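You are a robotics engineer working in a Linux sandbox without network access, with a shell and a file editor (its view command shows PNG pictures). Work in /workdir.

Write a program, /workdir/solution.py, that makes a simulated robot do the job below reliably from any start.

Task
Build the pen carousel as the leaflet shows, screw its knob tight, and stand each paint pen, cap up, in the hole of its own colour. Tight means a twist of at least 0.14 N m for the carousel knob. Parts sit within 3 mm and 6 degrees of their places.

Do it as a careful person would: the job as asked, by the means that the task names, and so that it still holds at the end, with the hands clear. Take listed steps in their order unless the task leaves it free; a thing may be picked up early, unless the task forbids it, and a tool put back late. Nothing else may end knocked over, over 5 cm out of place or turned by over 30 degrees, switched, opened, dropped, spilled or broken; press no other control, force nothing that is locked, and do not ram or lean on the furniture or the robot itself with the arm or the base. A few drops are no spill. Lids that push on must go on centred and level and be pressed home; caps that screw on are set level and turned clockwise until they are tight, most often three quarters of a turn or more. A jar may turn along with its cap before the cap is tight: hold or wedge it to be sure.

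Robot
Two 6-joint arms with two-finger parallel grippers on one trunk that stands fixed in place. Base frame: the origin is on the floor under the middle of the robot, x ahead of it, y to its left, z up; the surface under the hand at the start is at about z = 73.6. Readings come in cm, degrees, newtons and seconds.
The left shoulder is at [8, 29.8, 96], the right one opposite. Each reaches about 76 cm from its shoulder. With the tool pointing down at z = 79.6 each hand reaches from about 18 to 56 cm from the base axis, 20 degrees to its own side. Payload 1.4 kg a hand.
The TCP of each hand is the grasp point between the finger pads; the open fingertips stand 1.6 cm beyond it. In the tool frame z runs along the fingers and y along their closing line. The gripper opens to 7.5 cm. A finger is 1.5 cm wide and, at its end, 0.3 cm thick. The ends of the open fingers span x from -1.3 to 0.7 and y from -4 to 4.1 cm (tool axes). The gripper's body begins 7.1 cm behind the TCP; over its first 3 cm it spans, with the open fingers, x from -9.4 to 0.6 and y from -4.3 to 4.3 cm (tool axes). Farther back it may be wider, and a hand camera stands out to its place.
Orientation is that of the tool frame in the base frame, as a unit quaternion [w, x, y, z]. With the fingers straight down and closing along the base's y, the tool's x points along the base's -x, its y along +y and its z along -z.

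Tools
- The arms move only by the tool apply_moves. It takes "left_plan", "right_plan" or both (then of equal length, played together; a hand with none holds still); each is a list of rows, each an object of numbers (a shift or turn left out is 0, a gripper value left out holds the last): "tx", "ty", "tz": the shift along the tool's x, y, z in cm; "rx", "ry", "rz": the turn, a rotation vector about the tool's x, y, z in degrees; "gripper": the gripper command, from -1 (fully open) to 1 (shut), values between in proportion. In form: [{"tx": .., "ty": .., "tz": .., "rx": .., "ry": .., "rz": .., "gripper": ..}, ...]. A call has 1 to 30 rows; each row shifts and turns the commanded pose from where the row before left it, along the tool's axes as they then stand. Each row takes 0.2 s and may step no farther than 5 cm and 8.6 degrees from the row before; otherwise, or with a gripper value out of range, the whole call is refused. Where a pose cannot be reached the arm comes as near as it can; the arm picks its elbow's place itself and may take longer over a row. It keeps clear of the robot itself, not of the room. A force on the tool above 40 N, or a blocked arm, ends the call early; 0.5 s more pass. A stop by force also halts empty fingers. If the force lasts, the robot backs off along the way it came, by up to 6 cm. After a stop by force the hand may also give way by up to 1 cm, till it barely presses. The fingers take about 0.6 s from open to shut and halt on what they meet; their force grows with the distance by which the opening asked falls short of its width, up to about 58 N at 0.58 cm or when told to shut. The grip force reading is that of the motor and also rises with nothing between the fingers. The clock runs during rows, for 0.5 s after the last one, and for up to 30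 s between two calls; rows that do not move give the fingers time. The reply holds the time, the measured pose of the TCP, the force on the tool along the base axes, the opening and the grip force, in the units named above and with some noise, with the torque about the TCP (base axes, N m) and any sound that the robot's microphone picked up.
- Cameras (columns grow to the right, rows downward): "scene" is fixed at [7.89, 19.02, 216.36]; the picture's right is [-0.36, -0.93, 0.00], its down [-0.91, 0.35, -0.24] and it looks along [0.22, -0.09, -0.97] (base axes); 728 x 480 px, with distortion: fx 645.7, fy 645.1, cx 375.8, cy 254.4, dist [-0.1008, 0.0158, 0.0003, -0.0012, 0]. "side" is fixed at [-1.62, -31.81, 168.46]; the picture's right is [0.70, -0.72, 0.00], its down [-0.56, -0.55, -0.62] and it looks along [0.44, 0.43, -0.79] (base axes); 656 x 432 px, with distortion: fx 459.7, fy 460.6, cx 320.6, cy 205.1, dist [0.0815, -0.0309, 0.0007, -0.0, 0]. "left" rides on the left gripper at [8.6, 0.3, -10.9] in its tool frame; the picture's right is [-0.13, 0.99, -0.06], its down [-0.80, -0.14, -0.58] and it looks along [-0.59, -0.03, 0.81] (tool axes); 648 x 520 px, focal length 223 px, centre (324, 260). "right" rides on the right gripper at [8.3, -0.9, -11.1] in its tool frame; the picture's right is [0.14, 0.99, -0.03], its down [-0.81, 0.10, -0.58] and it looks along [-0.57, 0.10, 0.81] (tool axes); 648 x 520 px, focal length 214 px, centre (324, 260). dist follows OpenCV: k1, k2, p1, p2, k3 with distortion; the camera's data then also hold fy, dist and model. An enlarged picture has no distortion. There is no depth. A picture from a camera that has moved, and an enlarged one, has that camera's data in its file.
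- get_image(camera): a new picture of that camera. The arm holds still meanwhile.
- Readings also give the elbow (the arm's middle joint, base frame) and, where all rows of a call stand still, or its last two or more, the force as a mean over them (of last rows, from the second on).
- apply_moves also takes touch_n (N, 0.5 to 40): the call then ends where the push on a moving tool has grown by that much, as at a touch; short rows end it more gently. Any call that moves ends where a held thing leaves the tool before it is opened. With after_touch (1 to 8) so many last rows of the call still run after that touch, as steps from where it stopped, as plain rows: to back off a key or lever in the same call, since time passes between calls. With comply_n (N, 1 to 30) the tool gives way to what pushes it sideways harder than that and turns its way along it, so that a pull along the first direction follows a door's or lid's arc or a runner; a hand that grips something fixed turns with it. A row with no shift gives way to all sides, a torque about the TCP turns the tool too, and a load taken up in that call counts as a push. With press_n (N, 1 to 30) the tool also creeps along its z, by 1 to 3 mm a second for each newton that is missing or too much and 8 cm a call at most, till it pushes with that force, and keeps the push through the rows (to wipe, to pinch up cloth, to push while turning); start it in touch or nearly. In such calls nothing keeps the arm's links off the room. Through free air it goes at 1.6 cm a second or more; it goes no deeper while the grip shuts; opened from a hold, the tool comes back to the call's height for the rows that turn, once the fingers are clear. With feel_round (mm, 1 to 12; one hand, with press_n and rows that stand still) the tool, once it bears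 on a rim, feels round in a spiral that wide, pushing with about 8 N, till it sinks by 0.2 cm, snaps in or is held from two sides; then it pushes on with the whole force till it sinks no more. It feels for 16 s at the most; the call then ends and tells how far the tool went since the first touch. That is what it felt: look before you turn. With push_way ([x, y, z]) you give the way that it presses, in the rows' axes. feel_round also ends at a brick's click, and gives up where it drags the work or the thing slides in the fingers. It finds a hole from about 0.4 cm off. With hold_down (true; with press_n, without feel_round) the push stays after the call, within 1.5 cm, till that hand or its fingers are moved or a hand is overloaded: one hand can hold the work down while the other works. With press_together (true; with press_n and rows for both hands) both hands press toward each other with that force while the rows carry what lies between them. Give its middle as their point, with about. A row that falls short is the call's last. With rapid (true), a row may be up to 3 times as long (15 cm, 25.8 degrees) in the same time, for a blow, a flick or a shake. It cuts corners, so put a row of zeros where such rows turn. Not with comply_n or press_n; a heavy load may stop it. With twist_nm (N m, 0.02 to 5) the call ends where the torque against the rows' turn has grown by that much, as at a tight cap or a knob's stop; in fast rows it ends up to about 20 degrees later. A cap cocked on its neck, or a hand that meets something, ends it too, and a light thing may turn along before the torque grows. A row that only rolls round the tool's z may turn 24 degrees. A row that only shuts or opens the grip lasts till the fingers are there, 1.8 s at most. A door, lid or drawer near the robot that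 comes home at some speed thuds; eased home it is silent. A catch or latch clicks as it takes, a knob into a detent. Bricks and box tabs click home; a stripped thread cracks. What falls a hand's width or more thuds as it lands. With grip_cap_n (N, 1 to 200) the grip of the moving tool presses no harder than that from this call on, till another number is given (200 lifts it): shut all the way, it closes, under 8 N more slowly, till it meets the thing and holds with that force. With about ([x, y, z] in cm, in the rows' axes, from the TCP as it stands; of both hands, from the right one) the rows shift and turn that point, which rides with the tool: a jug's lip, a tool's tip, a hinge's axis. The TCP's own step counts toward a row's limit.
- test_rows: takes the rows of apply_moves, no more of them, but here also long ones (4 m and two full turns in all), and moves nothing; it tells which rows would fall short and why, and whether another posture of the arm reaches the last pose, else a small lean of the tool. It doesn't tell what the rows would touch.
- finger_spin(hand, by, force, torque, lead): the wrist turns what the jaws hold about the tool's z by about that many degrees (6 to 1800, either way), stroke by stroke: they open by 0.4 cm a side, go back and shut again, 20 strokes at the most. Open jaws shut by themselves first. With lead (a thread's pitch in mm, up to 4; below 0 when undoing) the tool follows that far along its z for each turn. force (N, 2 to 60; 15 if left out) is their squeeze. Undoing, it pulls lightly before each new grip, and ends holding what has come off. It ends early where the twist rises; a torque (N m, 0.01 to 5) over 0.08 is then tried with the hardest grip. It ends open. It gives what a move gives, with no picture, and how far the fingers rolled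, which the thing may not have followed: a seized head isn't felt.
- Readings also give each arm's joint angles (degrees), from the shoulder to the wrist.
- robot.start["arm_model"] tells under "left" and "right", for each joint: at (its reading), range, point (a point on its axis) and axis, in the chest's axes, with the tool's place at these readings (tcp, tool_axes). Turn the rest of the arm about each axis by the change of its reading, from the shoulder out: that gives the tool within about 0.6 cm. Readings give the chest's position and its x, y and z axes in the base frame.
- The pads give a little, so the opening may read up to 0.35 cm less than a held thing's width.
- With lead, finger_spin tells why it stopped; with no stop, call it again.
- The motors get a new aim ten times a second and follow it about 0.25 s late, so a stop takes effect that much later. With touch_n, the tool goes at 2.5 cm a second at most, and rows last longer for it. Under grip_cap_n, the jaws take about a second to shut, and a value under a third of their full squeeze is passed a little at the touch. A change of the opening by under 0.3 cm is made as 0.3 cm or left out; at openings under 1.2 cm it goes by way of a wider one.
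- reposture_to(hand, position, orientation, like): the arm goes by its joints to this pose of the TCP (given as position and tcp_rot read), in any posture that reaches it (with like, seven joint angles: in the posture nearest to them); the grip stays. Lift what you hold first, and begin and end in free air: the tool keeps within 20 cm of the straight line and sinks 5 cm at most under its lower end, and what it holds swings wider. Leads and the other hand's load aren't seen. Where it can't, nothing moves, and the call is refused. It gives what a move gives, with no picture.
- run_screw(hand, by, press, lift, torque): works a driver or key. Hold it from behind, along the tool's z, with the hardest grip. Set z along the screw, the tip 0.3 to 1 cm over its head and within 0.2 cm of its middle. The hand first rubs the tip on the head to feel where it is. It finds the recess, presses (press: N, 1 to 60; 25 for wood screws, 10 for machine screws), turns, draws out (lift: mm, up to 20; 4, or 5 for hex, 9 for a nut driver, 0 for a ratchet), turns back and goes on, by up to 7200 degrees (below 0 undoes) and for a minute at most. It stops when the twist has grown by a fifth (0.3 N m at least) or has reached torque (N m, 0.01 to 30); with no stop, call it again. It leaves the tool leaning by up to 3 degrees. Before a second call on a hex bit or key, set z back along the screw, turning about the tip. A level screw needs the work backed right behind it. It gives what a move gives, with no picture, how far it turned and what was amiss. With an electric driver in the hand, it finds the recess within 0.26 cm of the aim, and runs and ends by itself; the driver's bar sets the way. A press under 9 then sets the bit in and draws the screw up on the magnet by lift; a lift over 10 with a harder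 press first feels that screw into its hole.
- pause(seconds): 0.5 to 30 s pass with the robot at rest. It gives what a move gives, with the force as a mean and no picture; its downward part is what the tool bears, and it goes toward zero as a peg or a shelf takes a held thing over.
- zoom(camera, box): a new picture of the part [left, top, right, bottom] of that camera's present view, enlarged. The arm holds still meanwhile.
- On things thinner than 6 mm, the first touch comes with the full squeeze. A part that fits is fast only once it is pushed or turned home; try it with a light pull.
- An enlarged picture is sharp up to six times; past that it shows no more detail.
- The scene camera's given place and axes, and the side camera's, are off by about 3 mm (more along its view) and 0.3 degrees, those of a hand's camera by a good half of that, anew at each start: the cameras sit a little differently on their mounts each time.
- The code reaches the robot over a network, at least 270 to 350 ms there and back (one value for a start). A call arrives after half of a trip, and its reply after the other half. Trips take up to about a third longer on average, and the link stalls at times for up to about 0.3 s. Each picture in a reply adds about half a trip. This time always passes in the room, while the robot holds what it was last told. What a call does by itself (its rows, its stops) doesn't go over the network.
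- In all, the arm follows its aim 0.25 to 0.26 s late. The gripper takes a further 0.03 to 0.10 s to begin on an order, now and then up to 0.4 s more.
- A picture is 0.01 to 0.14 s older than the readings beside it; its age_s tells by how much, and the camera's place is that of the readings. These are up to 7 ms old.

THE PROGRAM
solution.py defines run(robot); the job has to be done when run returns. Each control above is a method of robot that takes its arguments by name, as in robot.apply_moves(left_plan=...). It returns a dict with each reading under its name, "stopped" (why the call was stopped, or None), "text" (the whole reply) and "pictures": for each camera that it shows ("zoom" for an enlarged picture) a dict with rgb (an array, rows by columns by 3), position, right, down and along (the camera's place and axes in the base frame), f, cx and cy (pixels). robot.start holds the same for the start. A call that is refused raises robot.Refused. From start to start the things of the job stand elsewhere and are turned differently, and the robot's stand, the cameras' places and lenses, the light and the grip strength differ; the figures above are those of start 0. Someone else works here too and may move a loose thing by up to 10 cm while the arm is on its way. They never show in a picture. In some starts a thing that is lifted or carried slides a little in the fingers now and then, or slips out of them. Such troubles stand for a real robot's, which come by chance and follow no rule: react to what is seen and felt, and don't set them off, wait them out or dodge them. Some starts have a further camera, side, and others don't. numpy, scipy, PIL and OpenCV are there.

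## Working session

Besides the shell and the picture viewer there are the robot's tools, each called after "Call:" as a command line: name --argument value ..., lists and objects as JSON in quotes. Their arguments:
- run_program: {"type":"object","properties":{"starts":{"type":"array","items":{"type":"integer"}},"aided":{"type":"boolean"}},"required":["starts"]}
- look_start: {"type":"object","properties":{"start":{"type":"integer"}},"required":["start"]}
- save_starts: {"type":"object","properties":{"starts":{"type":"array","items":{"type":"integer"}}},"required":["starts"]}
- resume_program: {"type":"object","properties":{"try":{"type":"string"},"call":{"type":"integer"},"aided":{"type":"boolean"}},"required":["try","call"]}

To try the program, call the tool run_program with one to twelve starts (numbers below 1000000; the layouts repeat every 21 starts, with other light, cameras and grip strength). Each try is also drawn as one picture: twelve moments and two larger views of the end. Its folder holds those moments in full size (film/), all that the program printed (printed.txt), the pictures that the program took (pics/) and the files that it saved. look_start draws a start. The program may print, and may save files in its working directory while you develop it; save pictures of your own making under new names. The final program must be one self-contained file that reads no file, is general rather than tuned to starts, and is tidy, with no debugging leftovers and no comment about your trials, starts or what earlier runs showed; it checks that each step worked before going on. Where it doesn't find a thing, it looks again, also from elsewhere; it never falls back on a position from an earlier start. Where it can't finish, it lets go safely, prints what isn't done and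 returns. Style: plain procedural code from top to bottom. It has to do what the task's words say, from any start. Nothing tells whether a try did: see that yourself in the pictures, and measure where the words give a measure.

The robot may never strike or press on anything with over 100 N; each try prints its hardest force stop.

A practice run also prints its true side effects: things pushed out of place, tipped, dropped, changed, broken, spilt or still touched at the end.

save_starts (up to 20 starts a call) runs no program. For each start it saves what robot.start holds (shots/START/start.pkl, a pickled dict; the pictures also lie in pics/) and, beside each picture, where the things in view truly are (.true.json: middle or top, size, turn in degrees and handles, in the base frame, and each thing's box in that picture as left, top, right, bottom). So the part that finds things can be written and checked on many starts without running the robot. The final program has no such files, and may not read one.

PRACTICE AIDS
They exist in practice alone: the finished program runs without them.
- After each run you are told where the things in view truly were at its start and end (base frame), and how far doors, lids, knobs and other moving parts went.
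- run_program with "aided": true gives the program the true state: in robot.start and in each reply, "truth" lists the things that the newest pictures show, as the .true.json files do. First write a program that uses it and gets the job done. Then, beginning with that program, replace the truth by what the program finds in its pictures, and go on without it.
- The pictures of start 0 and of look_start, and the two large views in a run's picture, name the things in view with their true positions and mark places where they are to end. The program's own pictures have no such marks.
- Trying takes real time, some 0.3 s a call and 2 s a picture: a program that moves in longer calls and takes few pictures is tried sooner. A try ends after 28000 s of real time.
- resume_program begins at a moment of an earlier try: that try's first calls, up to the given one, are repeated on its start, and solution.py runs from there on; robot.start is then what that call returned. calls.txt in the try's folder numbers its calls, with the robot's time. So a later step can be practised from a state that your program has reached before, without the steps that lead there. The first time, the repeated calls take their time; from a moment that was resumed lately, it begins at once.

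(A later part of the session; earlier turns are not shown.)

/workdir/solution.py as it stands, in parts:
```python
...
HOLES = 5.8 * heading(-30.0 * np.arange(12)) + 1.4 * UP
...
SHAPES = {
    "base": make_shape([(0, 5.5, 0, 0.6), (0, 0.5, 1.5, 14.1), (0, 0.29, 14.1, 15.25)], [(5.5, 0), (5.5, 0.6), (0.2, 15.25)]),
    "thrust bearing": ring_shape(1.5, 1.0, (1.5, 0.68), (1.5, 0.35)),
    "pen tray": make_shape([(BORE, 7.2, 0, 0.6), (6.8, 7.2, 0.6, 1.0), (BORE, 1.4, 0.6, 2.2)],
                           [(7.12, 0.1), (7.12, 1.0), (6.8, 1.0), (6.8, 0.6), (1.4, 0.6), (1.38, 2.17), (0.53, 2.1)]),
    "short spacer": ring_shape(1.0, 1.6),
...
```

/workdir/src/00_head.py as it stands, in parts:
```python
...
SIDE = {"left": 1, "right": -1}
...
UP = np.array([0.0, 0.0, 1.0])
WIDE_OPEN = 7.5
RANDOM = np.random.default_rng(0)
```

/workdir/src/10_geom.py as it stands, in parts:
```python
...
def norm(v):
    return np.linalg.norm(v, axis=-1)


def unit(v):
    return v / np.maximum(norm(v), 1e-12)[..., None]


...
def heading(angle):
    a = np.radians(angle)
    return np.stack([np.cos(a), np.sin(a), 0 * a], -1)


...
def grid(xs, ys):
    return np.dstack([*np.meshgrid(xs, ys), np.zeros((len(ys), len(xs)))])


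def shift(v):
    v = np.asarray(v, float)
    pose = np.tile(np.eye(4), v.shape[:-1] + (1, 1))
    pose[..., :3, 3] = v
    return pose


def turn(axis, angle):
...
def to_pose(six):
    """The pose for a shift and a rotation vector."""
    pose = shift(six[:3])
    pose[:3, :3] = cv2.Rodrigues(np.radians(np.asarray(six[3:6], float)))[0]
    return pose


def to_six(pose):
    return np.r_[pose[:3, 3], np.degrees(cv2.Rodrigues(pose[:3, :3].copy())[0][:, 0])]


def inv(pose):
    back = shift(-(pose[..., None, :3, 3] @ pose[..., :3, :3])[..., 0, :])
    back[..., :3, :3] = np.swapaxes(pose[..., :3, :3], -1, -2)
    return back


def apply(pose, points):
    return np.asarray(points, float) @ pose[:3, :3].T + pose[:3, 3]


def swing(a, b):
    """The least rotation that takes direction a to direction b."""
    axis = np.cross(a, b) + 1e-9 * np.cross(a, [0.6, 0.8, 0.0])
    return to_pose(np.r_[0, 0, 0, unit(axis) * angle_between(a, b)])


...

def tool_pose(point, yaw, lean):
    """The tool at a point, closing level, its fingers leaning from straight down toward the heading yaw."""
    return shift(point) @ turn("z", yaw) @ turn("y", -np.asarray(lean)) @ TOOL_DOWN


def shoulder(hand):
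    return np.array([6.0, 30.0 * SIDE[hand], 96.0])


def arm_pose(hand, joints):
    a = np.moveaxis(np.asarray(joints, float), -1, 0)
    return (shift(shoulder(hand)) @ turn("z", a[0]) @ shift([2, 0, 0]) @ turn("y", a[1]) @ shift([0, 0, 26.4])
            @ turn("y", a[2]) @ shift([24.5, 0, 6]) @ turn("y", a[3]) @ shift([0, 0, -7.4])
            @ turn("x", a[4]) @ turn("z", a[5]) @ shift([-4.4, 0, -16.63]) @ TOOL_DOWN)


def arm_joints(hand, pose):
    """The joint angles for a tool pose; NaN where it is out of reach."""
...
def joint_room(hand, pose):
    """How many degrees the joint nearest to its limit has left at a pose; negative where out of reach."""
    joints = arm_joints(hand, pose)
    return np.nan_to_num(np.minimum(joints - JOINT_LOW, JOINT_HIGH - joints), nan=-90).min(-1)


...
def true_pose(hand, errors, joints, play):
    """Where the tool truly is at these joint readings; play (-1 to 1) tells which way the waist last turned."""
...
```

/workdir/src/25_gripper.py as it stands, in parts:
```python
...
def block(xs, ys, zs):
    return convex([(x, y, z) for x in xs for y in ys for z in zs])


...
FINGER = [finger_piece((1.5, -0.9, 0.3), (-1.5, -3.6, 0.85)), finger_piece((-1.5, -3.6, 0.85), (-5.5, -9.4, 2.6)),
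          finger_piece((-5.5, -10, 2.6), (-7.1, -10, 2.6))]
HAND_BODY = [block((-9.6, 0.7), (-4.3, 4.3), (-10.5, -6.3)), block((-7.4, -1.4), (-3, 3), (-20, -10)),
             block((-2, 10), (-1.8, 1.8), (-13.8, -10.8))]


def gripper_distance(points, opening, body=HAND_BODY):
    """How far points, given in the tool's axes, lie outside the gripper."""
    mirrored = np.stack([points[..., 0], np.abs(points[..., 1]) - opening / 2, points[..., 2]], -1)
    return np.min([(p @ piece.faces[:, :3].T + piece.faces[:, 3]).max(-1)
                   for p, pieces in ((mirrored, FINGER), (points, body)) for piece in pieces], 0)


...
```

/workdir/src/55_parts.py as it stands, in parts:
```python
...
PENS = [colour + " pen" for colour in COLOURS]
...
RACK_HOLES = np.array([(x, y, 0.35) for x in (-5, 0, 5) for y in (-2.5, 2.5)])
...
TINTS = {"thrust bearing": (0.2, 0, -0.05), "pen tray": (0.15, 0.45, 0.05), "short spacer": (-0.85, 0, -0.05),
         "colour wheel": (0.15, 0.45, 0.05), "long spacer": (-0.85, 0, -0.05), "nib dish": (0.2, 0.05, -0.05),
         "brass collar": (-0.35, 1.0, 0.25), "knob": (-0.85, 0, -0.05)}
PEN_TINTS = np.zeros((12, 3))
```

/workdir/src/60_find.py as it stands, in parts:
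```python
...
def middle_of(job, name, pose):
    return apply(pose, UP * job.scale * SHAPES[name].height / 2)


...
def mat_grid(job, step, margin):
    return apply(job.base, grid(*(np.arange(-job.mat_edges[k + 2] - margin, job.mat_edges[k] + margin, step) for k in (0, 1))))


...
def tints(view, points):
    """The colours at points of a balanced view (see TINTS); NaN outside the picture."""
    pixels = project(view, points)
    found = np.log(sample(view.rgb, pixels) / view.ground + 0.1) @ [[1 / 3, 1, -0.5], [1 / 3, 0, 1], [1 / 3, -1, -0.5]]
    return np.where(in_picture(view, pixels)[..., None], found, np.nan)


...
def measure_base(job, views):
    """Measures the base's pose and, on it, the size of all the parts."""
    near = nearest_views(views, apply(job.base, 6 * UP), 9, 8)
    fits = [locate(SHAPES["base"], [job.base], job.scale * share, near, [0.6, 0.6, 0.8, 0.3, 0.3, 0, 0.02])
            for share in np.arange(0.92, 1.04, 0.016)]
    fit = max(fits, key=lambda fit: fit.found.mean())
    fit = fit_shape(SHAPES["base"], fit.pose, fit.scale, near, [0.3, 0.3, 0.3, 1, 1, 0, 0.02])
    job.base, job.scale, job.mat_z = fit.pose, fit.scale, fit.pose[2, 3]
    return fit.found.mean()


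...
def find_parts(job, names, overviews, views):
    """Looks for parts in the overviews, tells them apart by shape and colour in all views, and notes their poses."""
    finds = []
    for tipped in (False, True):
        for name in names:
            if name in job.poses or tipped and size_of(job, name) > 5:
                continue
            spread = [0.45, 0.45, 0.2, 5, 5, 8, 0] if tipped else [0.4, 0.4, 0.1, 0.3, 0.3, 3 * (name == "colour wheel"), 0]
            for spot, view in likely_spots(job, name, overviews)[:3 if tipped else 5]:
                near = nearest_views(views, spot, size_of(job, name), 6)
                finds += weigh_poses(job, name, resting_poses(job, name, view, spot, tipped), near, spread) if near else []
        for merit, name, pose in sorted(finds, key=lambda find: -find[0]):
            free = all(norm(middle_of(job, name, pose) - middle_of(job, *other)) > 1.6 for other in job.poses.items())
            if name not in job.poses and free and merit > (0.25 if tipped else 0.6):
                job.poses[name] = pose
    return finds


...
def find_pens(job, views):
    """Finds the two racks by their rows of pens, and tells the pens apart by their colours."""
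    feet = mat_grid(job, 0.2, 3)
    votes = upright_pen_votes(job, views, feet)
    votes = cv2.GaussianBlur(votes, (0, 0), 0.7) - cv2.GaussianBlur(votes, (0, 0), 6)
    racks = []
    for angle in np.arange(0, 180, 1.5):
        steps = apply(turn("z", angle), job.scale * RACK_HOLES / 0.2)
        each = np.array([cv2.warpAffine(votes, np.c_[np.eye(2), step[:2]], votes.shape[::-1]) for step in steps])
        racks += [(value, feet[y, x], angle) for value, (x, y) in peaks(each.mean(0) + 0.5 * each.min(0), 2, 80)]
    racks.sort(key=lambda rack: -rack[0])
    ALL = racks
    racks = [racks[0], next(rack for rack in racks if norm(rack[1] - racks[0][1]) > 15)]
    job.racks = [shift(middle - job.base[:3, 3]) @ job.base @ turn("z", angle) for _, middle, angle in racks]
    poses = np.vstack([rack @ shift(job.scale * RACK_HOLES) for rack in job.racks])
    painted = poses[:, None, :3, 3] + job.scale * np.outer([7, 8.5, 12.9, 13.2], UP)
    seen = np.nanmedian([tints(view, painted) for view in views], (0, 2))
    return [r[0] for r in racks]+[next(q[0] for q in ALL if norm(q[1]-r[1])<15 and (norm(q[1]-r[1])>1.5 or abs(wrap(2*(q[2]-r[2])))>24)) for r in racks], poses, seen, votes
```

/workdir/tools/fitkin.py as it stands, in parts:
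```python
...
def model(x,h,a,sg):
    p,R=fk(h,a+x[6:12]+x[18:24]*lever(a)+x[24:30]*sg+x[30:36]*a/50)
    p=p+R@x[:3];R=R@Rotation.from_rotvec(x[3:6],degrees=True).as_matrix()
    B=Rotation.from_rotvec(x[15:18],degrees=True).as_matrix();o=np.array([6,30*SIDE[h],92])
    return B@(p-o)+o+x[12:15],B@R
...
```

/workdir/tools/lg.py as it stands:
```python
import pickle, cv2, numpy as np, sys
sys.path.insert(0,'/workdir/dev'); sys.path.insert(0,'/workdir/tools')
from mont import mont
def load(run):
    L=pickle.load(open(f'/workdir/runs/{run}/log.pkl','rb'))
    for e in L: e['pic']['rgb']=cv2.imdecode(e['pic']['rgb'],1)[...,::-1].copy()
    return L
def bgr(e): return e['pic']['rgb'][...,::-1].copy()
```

View /workdir/v/a.png

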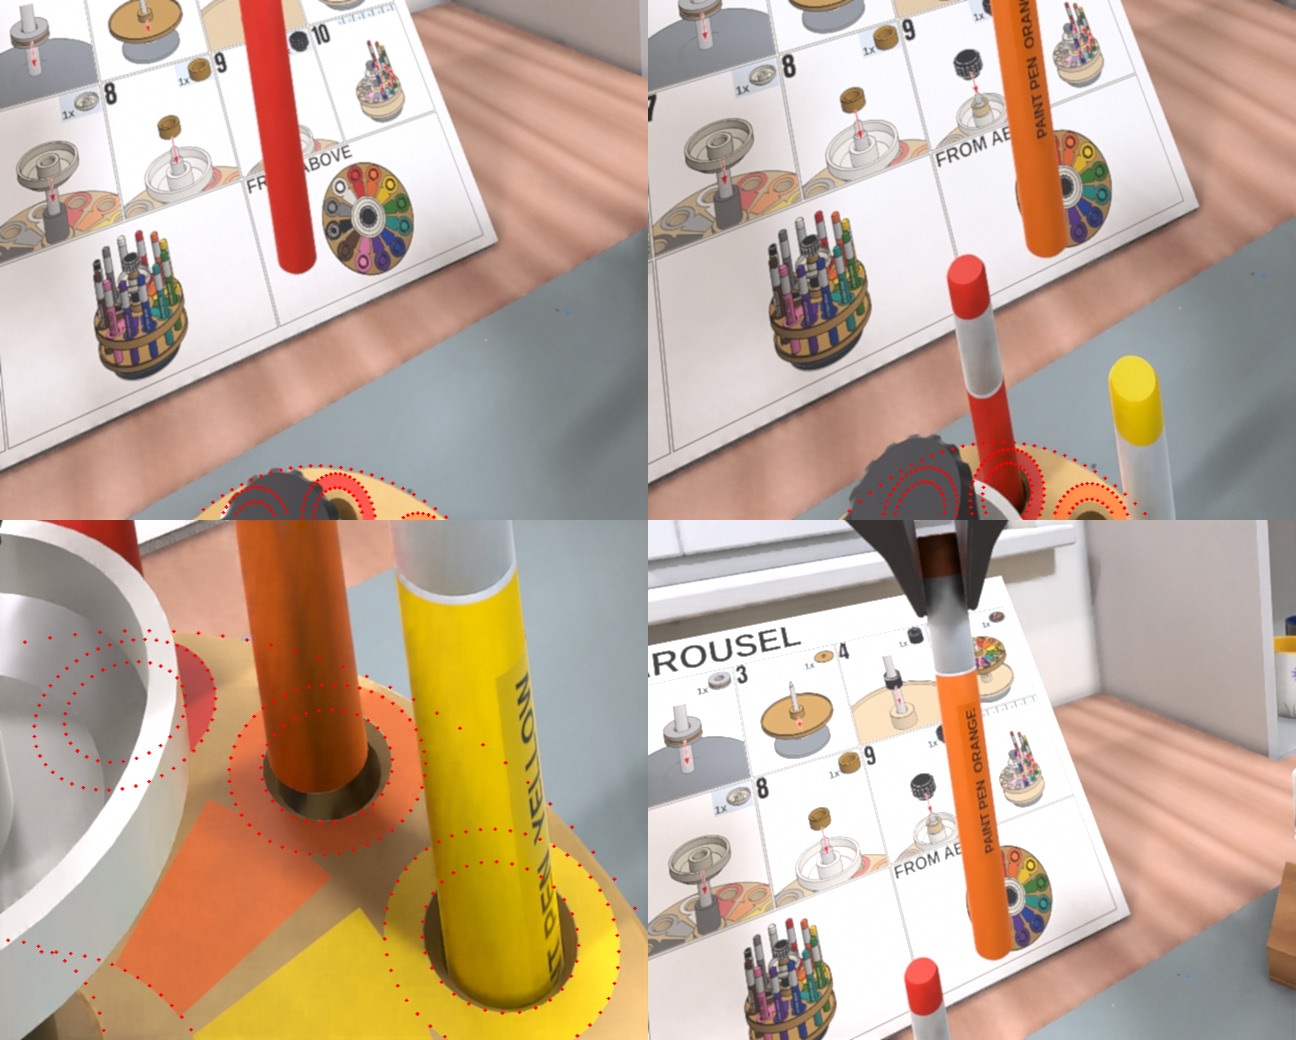

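```bash
cd /workdir && python3 - <<'EOF'
import re
p='src/55_parts.py';s=open(p).read()
s=s.replace('''PEN_TINTS = np.zeros((12, 3))
''','''PEN_TINTS = np.array([(-0.38, 1.02, -0.45), (-0.17, 1.04, -0.02), (-0.12, 1.23, 0.47), (-0.44, 0.03, 0.5),
                      (-0.24, -0.89, 0.37), (-0.42, -0.94, -0.18), (-0.25, -0.35, -0.49), (0.18, 0.15, -0.36),
                      (-0.51, 0.38, -0.06), (-0.83, -0.02, -0.04), (-0.01, -0.04, -0.04), (0.42, -0.02, -0.03)])
TINTS.update(zip(PENS, PEN_TINTS))

# Where things are held: their width between the pads, and how high above their bottom the fingers end.
HOLDS = {"thrust bearing": (3.0, 0.18), "pen tray": (2.8, 0.85), "short spacer": (2.0, 0.28), "colour wheel": (2.8, 1.62),
         "long spacer": (2.0, 0.9), "nib dish": (5.4, 0.5), "brass collar": (1.8, 0.18), "knob": (2.9, 0.7),
         **dict.fromkeys(PENS, (1.2, 11.3))}
''')
open(p,'w').write(s)
p='src/60_find.py';s=open(p).read()
s=s.replace("    return fit.found.mean()\n","    return fit.found.mean() > 0.45\n")
s=s.replace("                job.poses[name] = pose\n    return finds\n","                job.poses[name] = pose\n")
s=s[:s.index("    ALL = racks")]+'''    racks = [racks[0], next(rack for rack in racks if norm(rack[1] - racks[0][1]) > 15)]
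    if racks[1][0] < 0.18:
        return
    job.racks = [shift(middle - job.base[:3, 3]) @ job.base @ turn("z", angle) for _, middle, angle in racks]
    poses = np.vstack([rack @ shift(job.scale * RACK_HOLES) for rack in job.racks])
    painted = poses[:, None, :3, 3] + job.scale * np.outer([7, 8.5, 12.9, 13.2], UP)
    seen = np.nanmedian([tints(view, painted) for view in views], (0, 2))
    misses = norm((PEN_TINTS - PEN_TINTS.mean(0))[:, None] - (seen - seen.mean(0))) ** 2
    job.poses.update(zip(PENS, poses[linear_sum_assignment(misses)[1]]))
'''
open(p,'w').write(s)
p='src/25_gripper.py';s=open(p).read()
s=s.replace("block((-2, 10), (-1.8, 1.8), (-13.8, -10.8))]","block((-2, 10.6), (-2.4, 2.4), (-14.4, -10.3))]")
s=s.replace("def gripper_distance(points, opening, body=HAND_BODY):","def gripper_distance(points, opening):").replace("(points, body))","(points, HAND_BODY))")
s=s.replace('''def gripper_distance''','''def gripper_corners(opening):
    finger = np.vstack([piece.corners for piece in FINGER]) + [0, opening / 2, 0]
    return np.vstack([finger, finger * [1, -1, 1]] + [piece.corners for piece in HAND_BODY])


def trunk_room(readings):
    """How far the hand stays from the robot's own trunk and shoulders."""
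    balls = np.array([(x, side * y, z, radius) for side in (1, -1) for x, y, z, radius in
                      [(9.3, 0.3, -12.3, 1.8), (-0.4, 3.4, 0.1, 2.5), (-6.6, 2.6, -7.0, 5.3), (-0.7, 4.7, -5.2, 2.9)]])
    x, y, z = np.moveaxis(apply_all(readings, balls[:, :3]), -1, 0)
    trunk = norm(np.maximum(np.stack([x - 15.5, abs(y) - 42.2, abs(z - 81.25) - 4.05], -1), 0))
    shoulders = norm(np.stack([x - 5.7, abs(y) - 30, np.maximum(abs(z - 90.25) - 4.95, 0)], -1)) - 6
    return (np.minimum(trunk, shoulders) - balls[:, 3]).min(-1)


def gripper_distance''')
open(p,'w').write(s)
p='src/10_geom.py';s=open(p).read()
s=s.replace('''def swing(a, b):''','''def apply_all(poses, points):
    return points @ np.swapaxes(poses[..., :3, :3], -1, -2) + poses[..., None, :3, 3]


def lifted(pose, height):
    return shift(np.multiply.outer(height, UP)) @ pose


def swing(a, b):''')
s=s.replace('''def tool_pose(''','''def spun_like(pose, model):
    """The pose of a round thing, spun about its own axis to be most like another."""
    return shift(pose[:3, 3]) @ swing(model[:3, 2], pose[:3, 2]) @ shift(-model[:3, 3]) @ model


def tool_pose(''')
open(p,'w').write(s)
EOF
cat > src/20_motion.py <<'EOF'


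# ---------------------------------------------------------------- moving

def read_pose(reply, hand):
    w, *axis = reply[hand + "_tcp_rot"]
    angle = 2 * np.degrees(np.arctan2(norm(axis), w))
    return to_pose(np.r_[reply[hand + "_position"], unit(np.array(axis)) * angle])


def take_readings(job, reply):
    job.reply = reply
    for hand in SIDE:
        joints = arm_joints(hand, read_pose(reply, hand))
        if np.isfinite(joints).all():
            job.play[hand] = np.clip(job.play[hand] + 10 * (joints[0] - job.joints.get(hand, joints)[0]), -1, 1)
            job.joints[hand] = joints


def gap(job, hand):
    return job.reply[hand + "_finger_gap"]


def tool_now(job, hand):
    return true_pose(hand, job.errors[hand], job.joints[hand], job.play[hand])


def tool_at(job, hand, reading):
    """Where the tool truly is when the arm reads this pose."""
    return true_pose(hand, job.errors[hand], arm_joints(hand, reading), job.play[hand])


def reading_for(job, hand, pose):
    """The pose that the arm reads when its tool truly is at this one."""
    reading = pose @ inv(to_pose(job.errors[hand][22:]))
    for _ in range(3):
        reading = reading @ inv(tool_at(job, hand, reading)) @ pose
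    return reading


def aim_of(job, hand):
    """The true pose that the tool has last been sent to."""
    return tool_at(job, hand, job.command[hand])


def send(job, hand, readings, opening=None, **options):
    """Runs a hand through a list of commanded poses; tells whether it got to the end."""
    for first in range(0, len(readings), 30):
        rows = []
        for pose in readings[first:first + 30]:
            rows.append(dict(zip(("tx", "ty", "tz", "rx", "ry", "rz"), to_six(inv(job.command[hand]) @ pose).round(5).tolist())))
            if opening is not None:
                rows[-1]["gripper"] = float(np.clip(1 - 2 * opening / WIDE_OPEN, -1, 1))
            job.command[hand] = pose
        take_readings(job, job.robot.apply_moves(**{hand + "_plan": rows}, **options))
        lag = to_six(inv(job.command[hand]) @ read_pose(job.reply, hand))
        if job.reply["stopped"]:
            job.command[hand] = read_pose(job.reply, hand)
        if job.reply["stopped"] or norm(lag[:3]) > 1.2 or norm(lag[3:]) > 6:
            return False
    return True


def in_steps(poses, step):
    """The way through some poses, without the first, in straight steps of at most that length."""
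    steps = []
    for start, end in zip(poses, poses[1:]):
        change = to_six(inv(start) @ end)
        count = int(max(norm(change[:3]) / step, norm(change[3:]) / min(8, 6 * step))) + 1
        steps += [start @ to_pose(change * (i + 1) / count) for i in range(count)]
    return np.array(steps)


def joint_path(job, hand, start, end):
    """Poses along the way between two on which all joints turn evenly."""
    a, b = arm_joints(hand, reading_for(job, hand, np.array([start, end])))
    coarse = arm_pose(hand, np.linspace(a, b, 9))
    length = max(norm(np.diff(coarse[:, :3, 3], axis=0)).max() / 2.7, norm(np.diff(coarse[:, :3, :3], axis=0)).max() / 0.11)
    return true_pose(hand, job.errors[hand], np.linspace(a, b, int(8 * np.nan_to_num(length)) + 2), job.play[hand])


def glide(job, hand, poses, step=3.0, **options):
    """Moves the tool in straight lines through true poses; tells whether it got to the end."""
    readings = reading_for(job, hand, np.array(poses))
    return np.isfinite(readings).all() and send(job, hand, in_steps([job.command[hand], *readings], step), **options)


def nudge(job, hand, way, step=0.5, **options):
    """Shifts the commanded pose along the base's axes."""
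    return send(job, hand, in_steps([job.command[hand], shift(way) @ job.command[hand]], step), **options)


def settle(job, hand, pose, within, point=(0, 0, 0)):
    """Corrects the lag of the joints till a point of the tool is that near to its place."""
    for attempt in range(10):
        miss = apply(pose, point) - apply(tool_now(job, hand), point)
        if norm(miss * [1, 1, 0.5]) < within * (1 + attempt / 6) or not nudge(job, hand, 0.8 * miss * min(1, 0.6 / norm(miss))):
            break


def set_fingers(job, hand, opening, **options):
    send(job, hand, [job.command[hand]] * 2, opening, **options)
EOF
grep -n "short\|fell\|stopped" runs/00[2-9]*/printed.txt | head -20; python3 - <<'EOF'
import pickle
d=pickle.load(open('/workdir/tools/body.pkl','rb')); print(type(d), len(d))
import glob
for f in glob.glob('/workdir/runs/015_start0/*'): print(f)
o=pickle.load(open('/workdir/runs/015_start0/body.pkl','rb')); print(o[0][2], o[5][2])
EOF
```

```text
runs/002_start0/printed.txt:1:['stopped', 'text', 't', 'left_position', 'left_tcp_rot', 'left_force', 'left_wrist_torque', 'left_finger_gap', 'left_gripper_force', 'left_joint angles', 'left_elbow', 'right_position', 'right_tcp_rot', 'right_force', 'right_wrist_torque', 'right_finger_gap', 'right_gripper_force', 'right_joint angles', 'right_elbow', 'chest position', 'chest axes', 'truth', 'pictures', 'arm_model']
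runs/002_start0/printed.txt:22:[{'name': 'thrust bearing', 'centre': [35.2, 16.2, 75.3], 'size': [3.0, 3.0, 1.0], 'yaw': 35.0, 'tilt': 0, 'foot_top_z': [74.8, 75.7]}, {'name': 'pen tray', 'centre': [51.9, 28.0, 75.8], 'size': [14.4, 14.4, 2.2], 'yaw': 15.0, 'tilt': 0, 'foot_top_z': [74.8, 76.9]}, {'name': 'short spacer', 'centre': [34.3, 11.7, 75.5], 'size': [2.0, 2.0, 1.6], 'yaw': 39.0, 'tilt': 0, 'foot_top_z': [74.8, 76.3]}, {'name': 'colour wheel', 'centre': [47.7, -6.0, 76.1], 'size': [14.6, 14.6, 2.8], 'yaw': -146.0, 'tilt': 0, 'foot_top_z': [74.8, 77.5]}, {'name': 'long spacer', 'centre': [34.3, 20.9, 76.0], 'size': [2.0, 2.0, 2.6], 'yaw': 82.0, 'tilt': 0, 'foot_top_z': [74.8, 77.3]}, {'name': 'nib dish', 'centre': [29.8, 27.8, 75.5], 'size': [5.4, 5.4, 1.6], 'yaw': 86.0, 'tilt': 0, 'foot_top_z': [74.8, 76.3]}, {'name': 'brass collar', 'centre': [33.3, 5.5, 75.3], 'size': [1.8, 1.8, 1.0], 'yaw': 163.0, 'tilt': 0, 'foot_top_z': [74.8, 75.7]}, {'name': 'red paint pen', 'centre': [57.8, 44.0, 81.9], 'size': [1.2, 1.2, 13.5], 'yaw': 124.0, 'tilt': 0, 'foot_top_z': [75.1, 88.6]}, {'name': 'orange paint pen', 'centre': [61.7, 41.0, 81.9], 'size': [1.2, 1.2, 13.5], 'yaw': -54.0, 'tilt': 0, 'foot_top_z': [75.1, 88.6]}, {'name': 'yellow paint pen', 'centre': [53.9, 47.1, 81.9], 'size': [1.2, 1.2, 13.5], 'yaw': -20.0, 'tilt': 0, 'foot_top_z': [75.1, 88.6]}, {'name': 'green paint pen', 'centre': [40.0, -22.2, 81.9], 'size': [1.2, 1.2, 13.5], 'yaw': 115.0, 'tilt': 0, 'foot_top_z': [75.1, 88.6]}, {'name': 'teal paint pen', 'centre': [50.9, -23.9, 81.9], 'size': [1.2, 1.2, 13.5], 'yaw': -70.0, 'tilt': 0, 'foot_top_z': [75.1, 88.6]}, {'name': 'blue paint pen', 'centre': [41.5, -26.9, 81.9], 'size': [1.2, 1.2, 13.5], 'yaw': 111.0, 'tilt': 0, 'foot_top_z': [75.1, 88.6]}, {'name': 'purple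 paint pen', 'centre': [50.8, 43.2, 81.9], 'size': [1.2, 1.2, 13.5], 'yaw': 168.0, 'tilt': 0, 'foot_top_z': [75.1, 88.6]}, {'name': 'pink paint pen', 'centre': [44.7, -20.7, 81.9], 'size': [1.2, 1.2, 13.5], 'yaw': -1.0, 'tilt': 0, 'foot_top_z': [75.1, 88.6]}, {'name': 'brown paint pen', 'centre': [54.7, 40.1, 81.9], 'size': [1.2, 1.2, 13.5], 'yaw': -113.0, 'tilt': 0, 'foot_top_z': [75.1, 88.6]}]
runs/003_start0/printed.txt:1:['stopped', 'text', 't', 'left_position', 'left_tcp_rot', 'left_force', 'left_wrist_torque', 'left_finger_gap', 'left_gripper_force', 'left_joint angles', 'left_elbow', 'right_position', 'right_tcp_rot', 'right_force', 'right_wrist_torque', 'right_finger_gap', 'right_gripper_force', 'right_joint angles', 'right_elbow', 'chest position', 'chest axes', 'pictures', 'arm_model']
runs/003_start0/printed.txt:26:['stopped', 'text', '5.79 times; it has an f, cx and cy of its own', 'pictures']
runs/003_start0/printed.txt:27:['stopped', 'text', '5.82 times; it has an f, cx and cy of its own', 'pictures']
runs/003_start0/printed.txt:28:['stopped', 'text', '5.87 times; it has an f, cx and cy of its own', 'pictures']
runs/003_start0/printed.txt:29:['stopped', 'text', '5.89 times; it has an f, cx and cy of its own', 'pictures']
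runs/003_start0/printed.txt:30:['stopped', 'text', '4.76 times; it has an f, cx and cy of its own', 'pictures']
runs/003_start0/printed.txt:31:['stopped', 'text', '4.77 times; it has an f, cx and cy of its own', 'pictures']
runs/003_start0/printed.txt:32:['stopped', 'text', '5.58 times; it has an f, cx and cy of its own', 'pictures']
runs/003_start0/printed.txt:33:['stopped', 'text', '4.71 times; it has an f, cx and cy of its own', 'pictures']
runs/003_start0/printed.txt:34:['stopped', 'text', '4.97 times; it has an f, cx and cy of its own', 'pictures']
runs/003_start0/printed.txt:35:['stopped', 'text', '5.93 times; it has an f, cx and cy of its own', 'pictures']
runs/004_start0/printed.txt:112:taken 0.7455406188964844 ['stopped', 'text', 'taken', 'pictures']
runs/004_start0/printed.txt:114:2.59 times; it has an f, cx and cy of its own 0.7563662528991699 ['stopped', 'text', '2.59 times; it has an f, cx and cy of its own', 'pictures']
<class 'tuple'> 3
/workdir/runs/015_start0/body.pkl
/workdir/runs/015_start0/film
/workdir/runs/015_start0/calls.txt
/workdir/runs/015_start0/solution.py
/workdir/runs/015_start0/printed.txt
/workdir/runs/015_start0/hang.txt
/workdir/runs/015_start0/pics
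/workdir/runs/015_start0/film.png
{'stopped': None, 'text': "right hand would fall short: row 20, 21, 22, 23 (row 20: the arm would meet the robot's body; short by 0.6 cm and 0.0 degrees; no clear posture reaches the last pose from here)", 'right hand would fall short': "row 20, 21, 22, 23 (row 20: the arm would meet the robot's body; short by 0.6 cm and 0.0 degrees; no clear posture reaches the last pose from here)", 'truth': [{'name': 'thrust bearing', 'centre': [35.2, 16.2, 75.3], 'size': [3.0, 3.0, 1.0], 'yaw': 35.0, 'tilt': 0, 'foot_top_z': [74.8, 75.7]}, {'name': 'pen tray', 'centre': [51.9, 28.0, 75.8], 'size': [14.4, 14.4, 2.2], 'yaw': 15.0, 'tilt': 0, 'foot_top_z': [74.8, 76.9]}, {'name': 'short spacer', 'centre': [34.3, 11.7, 75.5], 'size': [2.0, 2.0, 1.6], 'yaw': 39.0, 'tilt': 0, 'foot_top_z': [74.8, 76.3]}, {'name': 'colour wheel', 'centre': [47.7, -6.0, 76.1], 'size': [14.6, 14.6, 2.8], 'yaw': -146.0, 'tilt': 0, 'foot_top_z': [74.8, 77.5]}, {'name': 'long spacer', 'centre': [34.3, 20.9, 76.0], 'size': [2.0, 2.0, 2.6], 'yaw': 82.0, 'tilt': 0, 'foot_top_z': [74.8, 77.3]}, {'name': 'nib dish', 'centre': [29.8, 27.8, 75.5], 'size': [5.4, 5.4, 1.6], 'yaw': 86.0, 'tilt': 0, 'foot_top_z': [74.8, 76.3]}, {'name': 'brass collar', 'centre': [33.3, 5.5, 75.3], 'size': [1.8, 1.8, 1.0], 'yaw': 163.0, 'tilt': 0, 'foot_top_z': [74.8, 75.7]}, {'name': 'red paint pen', 'centre': [57.8, 44.0, 81.9], 'size': [1.2, 1.2, 13.5], 'yaw': 124.0, 'tilt': 0, 'foot_top_z': [75.1, 88.6]}, {'name': 'orange paint pen', 'centre': [61.7, 41.0, 81.9], 'size': [1.2, 1.2, 13.5], 'yaw': -54.0, 'tilt': 0, 'foot_top_z': [75.1, 88.6]}, {'name': 'yellow paint pen', 'centre': [53.9, 47.1, 81.9], 'size': [1.2, 1.2, 13.5], 'yaw': -20.0, 'tilt': 0, 'foot_top_z': [75.1, 88.6]}, {'name': 'green paint pen',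 'centre': [40.0, -22.2, 81.9], 'size': [1.2, 1.2, 13.5], 'yaw': 115.0, 'tilt': 0, 'foot_top_z': [75.1, 88.6]}, {'name': 'teal paint pen', 'centre': [50.9, -23.9, 81.9], 'size': [1.2, 1.2, 13.5], 'yaw': -70.0, 'tilt': 0, 'foot_top_z': [75.1, 88.6]}, {'name': 'blue paint pen', 'centre': [41.5, -26.9, 81.9], 'size': [1.2, 1.2, 13.5], 'yaw': 111.0, 'tilt': 0, 'foot_top_z': [75.1, 88.6]}, {'name': 'purple paint pen', 'centre': [50.8, 43.2, 81.9], 'size': [1.2, 1.2, 13.5], 'yaw': 168.0, 'tilt': 0, 'foot_top_z': [75.1, 88.6]}, {'name': 'pink paint pen', 'centre': [44.7, -20.7, 81.9], 'size': [1.2, 1.2, 13.5], 'yaw': -1.0, 'tilt': 0, 'foot_top_z': [75.1, 88.6]}, {'name': 'brown paint pen', 'centre': [54.7, 40.1, 81.9], 'size': [1.2, 1.2, 13.5], 'yaw': -113.0, 'tilt': 0, 'foot_top_z': [75.1, 88.6]}]} {'stopped': None, 'text': "left hand would fall short: row 25, 26, 27 (row 25: the arm would meet the robot's body; short by 0.9 cm and 0.0 degrees; no clear posture reaches the last pose from here)", 'left hand would fall short': "row 25, 26, 27 (row 25: the arm would meet the robot's body; short by 0.9 cm and 0.0 degrees; no clear posture reaches the last pose from here)", 'truth': [{'name': 'thrust bearing', 'centre': [35.2, 16.2, 75.3], 'size': [3.0, 3.0, 1.0], 'yaw': 35.0, 'tilt': 0, 'foot_top_z': [74.8, 75.7]}, {'name': 'pen tray', 'centre': [51.9, 28.0, 75.8], 'size': [14.4, 14.4, 2.2], 'yaw': 15.0, 'tilt': 0, 'foot_top_z': [74.8, 76.9]}, {'name': 'short spacer', 'centre': [34.3, 11.7, 75.5], 'size': [2.0, 2.0, 1.6], 'yaw': 39.0, 'tilt': 0, 'foot_top_z': [74.8, 76.3]}, {'name': 'colour wheel', 'centre': [47.7, -6.0, 76.1], 'size': [14.6, 14.6, 2.8], 'yaw': -146.0, 'tilt': 0, 'foot_top_z': [74.8, 77.5]}, {'name': 'long spacer', 'centre': [34.3, 20.9, 76.0], 'size': [2.0, 2.0,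 2.6], 'yaw': 82.0, 'tilt': 0, 'foot_top_z': [74.8, 77.3]}, {'name': 'nib dish', 'centre': [29.8, 27.8, 75.5], 'size': [5.4, 5.4, 1.6], 'yaw': 86.0, 'tilt': 0, 'foot_top_z': [74.8, 76.3]}, {'name': 'brass collar', 'centre': [33.3, 5.5, 75.3], 'size': [1.8, 1.8, 1.0], 'yaw': 163.0, 'tilt': 0, 'foot_top_z': [74.8, 75.7]}, {'name': 'red paint pen', 'centre': [57.8, 44.0, 81.9], 'size': [1.2, 1.2, 13.5], 'yaw': 124.0, 'tilt': 0, 'foot_top_z': [75.1, 88.6]}, {'name': 'orange paint pen', 'centre': [61.7, 41.0, 81.9], 'size': [1.2, 1.2, 13.5], 'yaw': -54.0, 'tilt': 0, 'foot_top_z': [75.1, 88.6]}, {'name': 'yellow paint pen', 'centre': [53.9, 47.1, 81.9], 'size': [1.2, 1.2, 13.5], 'yaw': -20.0, 'tilt': 0, 'foot_top_z': [75.1, 88.6]}, {'name': 'green paint pen', 'centre': [40.0, -22.2, 81.9], 'size': [1.2, 1.2, 13.5], 'yaw': 115.0, 'tilt': 0, 'foot_top_z': [75.1, 88.6]}, {'name': 'teal paint pen', 'centre': [50.9, -23.9, 81.9], 'size': [1.2, 1.2, 13.5], 'yaw': -70.0, 'tilt': 0, 'foot_top_z': [75.1, 88.6]}, {'name': 'blue paint pen', 'centre': [41.5, -26.9, 81.9], 'size': [1.2, 1.2, 13.5], 'yaw': 111.0, 'tilt': 0, 'foot_top_z': [75.1, 88.6]}, {'name': 'purple paint pen', 'centre': [50.8, 43.2, 81.9], 'size': [1.2, 1.2, 13.5], 'yaw': 168.0, 'tilt': 0, 'foot_top_z': [75.1, 88.6]}, {'name': 'pink paint pen', 'centre': [44.7, -20.7, 81.9], 'size': [1.2, 1.2, 13.5], 'yaw': -1.0, 'tilt': 0, 'foot_top_z': [75.1, 88.6]}, {'name': 'brown paint pen', 'centre': [54.7, 40.1, 81.9], 'size': [1.2, 1.2, 13.5], 'yaw': -113.0, 'tilt': 0, 'foot_top_z': [75.1, 88.6]}]}
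```

```bash
cd /workdir && python3 - <<'EOF'
p='src/20_motion.py';s=open(p).read()
s=s.replace('''        lag = to_six(inv(job.command[hand]) @ read_pose(job.reply, hand))
        if job.reply["stopped"]:
            job.command[hand] = read_pose(job.reply, hand)
        if job.reply["stopped"] or norm(lag[:3]) > 1.2 or norm(lag[3:]) > 6:
            return False
''','''        lag = to_six(inv(job.command[hand]) @ read_pose(job.reply, hand))
        if job.reply["stopped"] or max(norm(lag[:3]), norm(lag[3:]) / 5) > give:
            job.command[hand] = read_pose(job.reply, hand)
            return False
''').replace("def send(job, hand, readings, opening=None, **options):","def send(job, hand, readings, opening=None, give=2.5, **options):").replace(
"tells whether it got to the end.\"\"\"\n    for first","tells whether it got to within `give` of the end.\"\"\"\n    for first")
open(p,'w').write(s)
EOF
cat > src/70_plan.py <<'EOF'


# ---------------------------------------------------------------- planning

LEANS, SPINS = np.arange(-50, 81, 5.0), np.arange(180, -180, -10.0)


def width_of(job, name):
    return job.scale * HOLDS[name][0]


def obstacles(job, without=None):
    """Balls (x, y, z, radius) that fill the things on the table and the space under them."""
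    tops = [(apply(rack, job.scale * (grid(np.linspace(-7.6, 7.6, 20), np.linspace(-4.9, 4.9, 13)) + RACK_TOP * UP)), 0)
            for rack in job.racks]
    for name, pose in [("base", job.base), *job.poses.items()]:
        for _, radius, bottom, top in job.scale * SHAPES[name].tubes if name != without else ():
            if radius < 0.7:
                tops.append((apply(pose, np.outer(np.linspace(bottom + 0.3, top - 0.3, 16), UP)), radius))
            for ring in np.arange(radius, 0.7, -2):
                circle = ring * heading(np.arange(0, 360, (30 if ring == radius else 110) / ring))
                tops.append((apply(pose, [circle + top * UP, circle + bottom * UP]), 0))
    balls = np.vstack([np.insert(points.reshape(-1, 3), 3, radius, 1) for points, radius in tops])
    balls = (balls - np.outer(np.arange(18), [0, 0, 1, 0])[:, None]).reshape(-1, 4)
    balls = balls[np.argsort(-balls[:, 2])][:np.sum(balls[:, 2] > job.mat_z - 1)]
    return np.float32(balls[np.unique((balls / [0.3, 0.3, 1, 0.3]).round() @ [1, 1e3, 1e6, 1e9], return_index=True)[1]])


def clearance(job, tools, opening, balls, load=None):
    """How far the gripper and its load stay from the balls at each pose, counted up to 3 cm."""
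    least = np.full(len(tools), 3.0)
    for first in range(0, len(tools), 100):
        local = apply_all(np.float32(inv(tools[first:first + 100])), balls[:, :3])
        which, ball = np.nonzero((abs(local[..., 1]) < 9) & (abs(local[..., 0]) < 14) & (abs(local[..., 2] + 9) < 14))
        np.minimum.at(least, first + which, gripper_distance(local[which, ball], opening) - balls[ball, 3])
    if load:
        shape, local = SHAPES[load.name], apply_all(inv(tools @ load.grip), balls[:, :3]) / job.scale
        outside = np.maximum(norm(local[..., :2]) - shape.radius, abs(local[..., 2] - shape.height / 2) - shape.height / 2)
        least = np.minimum(least, (job.scale * outside - balls[:, 3]).min(1))
    return least


def headroom(job, tools, opening):
    """For each pose, how high the gripper stays above mat and table, and how far it strays behind or beside the mat."""
    corners = apply_all(tools, gripper_corners(opening))
    x, y, z = np.moveaxis(apply(inv(job.base), corners), -1, 0)
    behind, left, ahead, right = job.mat_edges
    beside = np.maximum(y - left, -y - right)
    over_table = np.max([beside, x - behind, -x - ahead], 0) > 0.15
    astray = np.maximum(x - behind - 0.4 * z, np.minimum(beside - 4, corners[..., 0] - 36))
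    return (z + MAT_THICKNESS * over_table).min(-1), np.maximum(astray.max(-1), 0)


def strain(job, hand, tools, margin=1.0):
    """How awkward tool poses are for an arm; infinite where it cannot take them."""
    readings = reading_for(job, hand, tools)
    joints, room = arm_joints(hand, readings), joint_room(hand, readings)
    cost = (joints[..., 4] / 40) ** 2 + (joints[..., 5] / 80) ** 2 + np.maximum(12 - room, 0) / 5
    fine = (room > 3 * margin) & (trunk_room(readings) > 0.9 * margin) & (SIDE[hand] * joints[..., 0] > 5 * margin - 92)
    return np.where(fine, cost, np.inf)


def raised(job, hand, tool, height):
    """A pose lifted by as much of that height as the arm reaches."""
    column = lifted(tool, np.linspace(0, max(height, 0), 16))
    return column[np.cumprod(np.isfinite(strain(job, hand, column[1:], 0.3))).sum()]


def route(job, hand, start, goal, opening, load):
    """The poses of a way up from the start, across and down to the goal that keeps clear of all things; or None."""
    balls, best, most_room = obstacles(job, load and load.name), None, 0.7
    bottoms = [min(apply(pose, gripper_corners(opening))[:, 2].min(), (pose @ load.grip)[2, 3] if load else np.inf)
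               for pose in (start, goal)]
    for pull in (0, 7, 14, 21):
        for level in job.mat_z + 2.5 + job.scale * np.array([3, 7, 14, SPINDLE_TOP, 16.8, 20]):
            ends = [raised(job, hand, pose, level - bottom) for pose, bottom in zip((start, goal), bottoms)]
            across = joint_path(job, hand, *ends)
            inward = unit((shoulder(hand) - across[:, :3, 3]) * [1, 1, 0]) + 0.3 * UP
            across = shift(pull * inward * np.sin(np.linspace(0, np.pi, len(across)))[:, None]) @ across
            if np.isfinite(across).all() and np.isfinite(strain(job, hand, across[1:], 0.2)).all():
                across = in_steps([across[0], *across], 3)
                height, astray = headroom(job, across, opening)
                room = min(clearance(job, across, opening, balls, load).min(), height.min(), 2)
                room -= 0.1 * (astray.max() - astray[[0, -1]].max())
                if room > most_room:
                    best, most_room = [across[0], *across, across[-1], goal], room
                if room > 1.9:
                    return best
    return best


def grips_for(job, name, depth, higher):
    """The poses of a thing in the tool, one for each lean, with its axis so deep behind the fingertips."""
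    through, lean = np.array([-0.15 - (0.55 - depth), 0, 1.45 - depth]), np.radians(LEANS)
    tips = np.max([(x - through[0]) * np.sin(lean) for x in (-0.9, 0.6)], 0) + depth * np.cos(lean)
    return inv(tool_pose(np.outer(job.scale * HOLDS[name][1] + higher + tips, UP), 0, LEANS) @ shift(-through))


def site_at(job, name, pose, entry=0.0, slack=0.0):
    """A place for a thing: it slides into it from `entry` cm above, and may be let go up to `slack` cm early."""
    balls = obstacles(job, name)
    away = norm(balls[:, :2] - middle_of(job, name, pose)[:2])
    top = balls[away < job.scale * SHAPES[name].radius + 6, 2].max(initial=0)
    return SimpleNamespace(pose=pose, entry=entry, slack=slack, clear=max(top + 2.5 - pose[2, 3], 3), balls=balls[away < 30])


def best_holds(job, hand, name, site, grips):
    """For each grip the best side from which to hold a thing at a site: cost, tool pose, early release and clearance."""
    tools, opening = site.pose @ turn("z", SPINS) @ inv(grips)[:, None], width_of(job, name) + 0.8
    above = np.full(tools.shape[:2], np.inf)
    within = joint_room(hand, tools) > -8
    above[within] = strain(job, hand, lifted(tools[within], max(site.clear, 7)))
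    table = np.zeros(above.shape + (3,)) + [np.inf, 0, 0]
    for early in np.arange(0, site.slack + 0.1, 0.6):
        left = (above / 2 + 0.5 * early < table[..., 0].min(1, keepdims=True)) & (table[..., 2] < 1)
        trial = lifted(tools[left], early)
        room, (height, astray) = clearance(job, trial, opening, site.balls), headroom(job, trial, opening)
        cost = (above[left] + strain(job, hand, trial)) / 2 + 0.5 * early + 8 * np.maximum(1 - room, 0) ** 2 + 0.3 * astray
        cost += np.where((room > 0.05) & (height > -0.15), 10 * np.maximum(0.1 - height, 0), np.inf)
        table[left] = np.where((cost < table[left][:, 0])[:, None], np.c_[cost, 0 * room + early, room], table[left])
    return [SimpleNamespace(cost=row[spin, 0], tool=poses[spin], early=row[spin, 1], room=row[spin, 2])
            for row, poses, spin in zip(table, tools, table[..., 0].argmin(1))]


def home_site(job, name):
    """Where a part or pen belongs; for the knob, where its thread begins."""
    scale = job.scale
    if name in PENS:
        depth = scale * (SEATS["colour wheel"] + HOLES[0, 2] - PEN_SEAT)
        return site_at(job, name, job.poses["colour wheel"] @ shift(scale * HOLES[PENS.index(name)] - depth * UP), depth, 1.8)
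    seat = SPINDLE_TOP if name == "knob" else SEATS[name]
    return site_at(job, name, job.base @ shift(scale * seat * UP), scale * (SPINDLE_TOP - seat), np.clip(12 - seat, 0, 6))


def vacant_holes(job, name):
    """The holes in the racks and the wheel that hold no other pen, as sites for this one."""
    depth = job.scale * (RACK_TOP - RACK_HOLES[0, 2])
    holes = [(rack @ shift(hole), depth) for rack in job.racks for hole in job.scale * RACK_HOLES]
    holes += [(site.pose, site.entry) for site in (home_site(job, pen) for pen in PENS)]
    feet = [job.poses[pen][:3, 3] for pen in PENS if pen != name and pen in job.poses]
    return [site_at(job, name, pose, entry) for pose, entry in holes if all(norm(pose[:3, 3] - foot) > 1.5 for foot in feet)]


def spare_sites(job, name):
    """Places where a thing can be set down for a while."""
    if name in PENS:
        return vacant_holes(job, name)
    radius, balls = job.scale * SHAPES[name].radius, obstacles(job, name)
    return [site_at(job, name, shift(spot - job.base[:3, 3]) @ job.base) for spot in mat_grid(job, 8, -radius - 1.5).reshape(-1, 3)
            if norm(balls[:, :2] - spot[:2]).min() > radius + 2 and spot[0] < job.base[0, 3] + radius]


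def plan_move(job, name):
    """The best hand, grip and side for taking a thing to its home or, failing that, to a spare site on the way there."""
    moves, source, home = [], site_at(job, name, job.poses[name]), home_site(job, name)
    spare_height = job.scale * (SHAPES[name].height - HOLDS[name][1])
    for extra, depth, higher in ((0, 0.55, 0), (2, 0.25, 0), (3, 0.55, 0.3 * spare_height), (6, 0.25, 0.6 * spare_height)):
        grips = grips_for(job, name, depth, higher)
        ways = [(hand, grip) for hand in SIDE for grip in grips]
        liking = np.tile(((LEANS - (50 if name in PENS else 35)) / 30) ** 2, 2) + RANDOM.uniform(0, job.setbacks, len(ways))

        def holds_at(site):
            return [hold for hand in SIDE for hold in best_holds(job, hand, name, site, grips)]

        def cheapest(takes, puts):
            costs = liking + [take.cost + put.cost for take, put in zip(takes, puts)]
            return costs.min(), costs.argmin()

        takes, puts = holds_at(source), holds_at(home)
        cost, way = cheapest(takes, puts)
        moves.append((cost + extra, *ways[way], takes[way], home))
        for site in spare_sites(job, name) if cost > 8 + min(take.cost for take in takes) + min(put.cost for put in puts) else ():
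            stops = holds_at(site)
            cost, way = cheapest(takes, stops)
            moves.append((cost + extra + 4 + cheapest(stops, puts)[0], *ways[way], takes[way], site))
        if min(move[0] for move in moves) < 6 + extra:
            break
    cost, hand, grip, hold, site = min(moves, key=lambda move: move[0])
    return SimpleNamespace(cost=cost, name=name, hand=hand, grip=grip, hold=hold, site=site) if cost < np.inf else None
EOF
cat > tools/t11.py <<'EOF'
from off import *
J=pickle.load(open('jobs.pkl','rb'));O=pickle.load(open('pens.pkl','rb'))
def parked(hand): return tool_pose(shoulder(hand)+24*heading(85*SIDE[hand])+6*UP,85*SIDE[hand],12)
def getjob(i):
    job=J[i];_,P,seen,T=O[i];job.play={'left':0,'right':0};job.setbacks=0
    m=norm((PEN_TINTS-PEN_TINTS.mean(0))[:,None]-(seen-seen.mean(0)))**2;job.poses.update(zip(PENS,P[linear_sum_assignment(m)[1]]));return job
def lean_of(g): return round(np.degrees(np.arctan2(-g[0,2],-g[2,2])))
if __name__=='__main__':
  for i in ([int(a)+21 for a in sys.argv[2:]] or J):
    job=getjob(i);t=time.time();at={h:parked(h) for h in SIDE};out=[];last=None;L=[]
    for n in list(SEATS)+PENS:
        for k in range(3):
            m=plan_move(job,n)
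            if m is None: out.append(n+' NOPLAN');job.poses[n]=home_site(job,n).pose;break
            h=m.hand;put=best_holds(job,h,n,m.site,m.grip[None])[0];home=norm(m.site.pose[:3,3]-home_site(job,n).pose[:3,3])<.1;w=width_of(job,n)
            bad=''
            if last and last!=h:
                if route(job,last,at[last],parked(last),4,None) is None: bad+=' NOPARK'
                at[last]=parked(last)
            if route(job,h,at[h],lifted(m.hold.tool,7),w+1.6,None) is None: bad+=' NOGO'
            if route(job,h,lifted(m.hold.tool,4),lifted(put.tool,m.site.clear),w,m) is None: bad+=' NOCARRY'
            at[h]=lifted(put.tool,put.early+6);last=h;L.append(f'{h[0]}{lean_of(m.grip)}')
            if bad or m.cost>float(sys.argv[1]) or not home: out.append(f'{n[:7]} {h[0]}{lean_of(m.grip)} c{m.cost:.1f} rm{m.hold.room:.1f}/{put.room:.1f} e{put.early:.1f} J5 {arm_joints(h,m.hold.tool)[4]:.0f}/{arm_joints(h,put.tool)[4]:.0f}'+bad+('' if home else f' VIA{m.site.pose[:3,3].round()}'))
            job.poses[n]=m.site.pose@turn('z',i*77.) if n!='knob' or not home else job.base@shift(job.scale*SEATS[n]*UP)
            if home: break
    print(i%21,round(time.time()-t,1),' '.join(L),'\n    ',' | '.join(out),flush=True)
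EOF
cd tools && timeout 500 python3 t11.py 0 0
```

```text
0 8.8 r50 l50 l40 l35 l35 r35 l35 l35 l45 l45 l45 l55 r60 r60 l50 r50 l45 l50 r55 r45 
     thrust  r50 c2.1 rm1.0/0.9 e3.0 J5 2/5 | pen tra l50 c1.1 rm1.9/0.8 e1.2 J5 3/6 | short s l40 c0.7 rm2.9/0.9 e1.2 J5 2/5 | colour  l35 c0.0 rm3.0/1.2 e0.0 J5 3/4 | long sp l35 c0.4 rm2.7/0.9 e0.6 J5 -1/4 | nib dis r35 c0.0 rm3.0/2.1 e0.0 J5 2/4 | brass c l35 c3.7 rm2.6/0.3 e0.0 J5 1/-3 | knob l35 c0.0 rm2.5/1.2 e0.0 J5 2/4 | red pen l45 c0.1 rm1.0/2.9 e0.0 J5 6/5 | orange  l45 c0.3 rm1.0/0.8 e0.0 J5 9/-8 | yellow  l45 c1.1 rm1.0/1.0 e1.8 J5 2/16 | green p l55 c1.0 rm2.8/1.0 e1.8 J5 4/7 | teal pe r60 c3.6 rm0.4/0.9 e0.6 J5 12/13 | blue pe r60 c0.6 rm3.0/0.9 e0.6 J5 3/-6 | purple  l50 c0.6 rm2.5/0.8 e0.0 J5 5/21 | pink pe r50 c0.0 rm2.8/1.1 e0.0 J5 4/-2 | brown p l45 c0.4 rm2.1/0.8 e0.0 J5 0/-10 | black p l50 c0.1 rm3.0/1.1 e0.0 J5 4/10 | grey pe r55 c0.2 rm3.0/0.9 e0.0 J5 1/3 | white p r45 c0.8 rm3.0/0.8 e0.0 J5 3/-25
```

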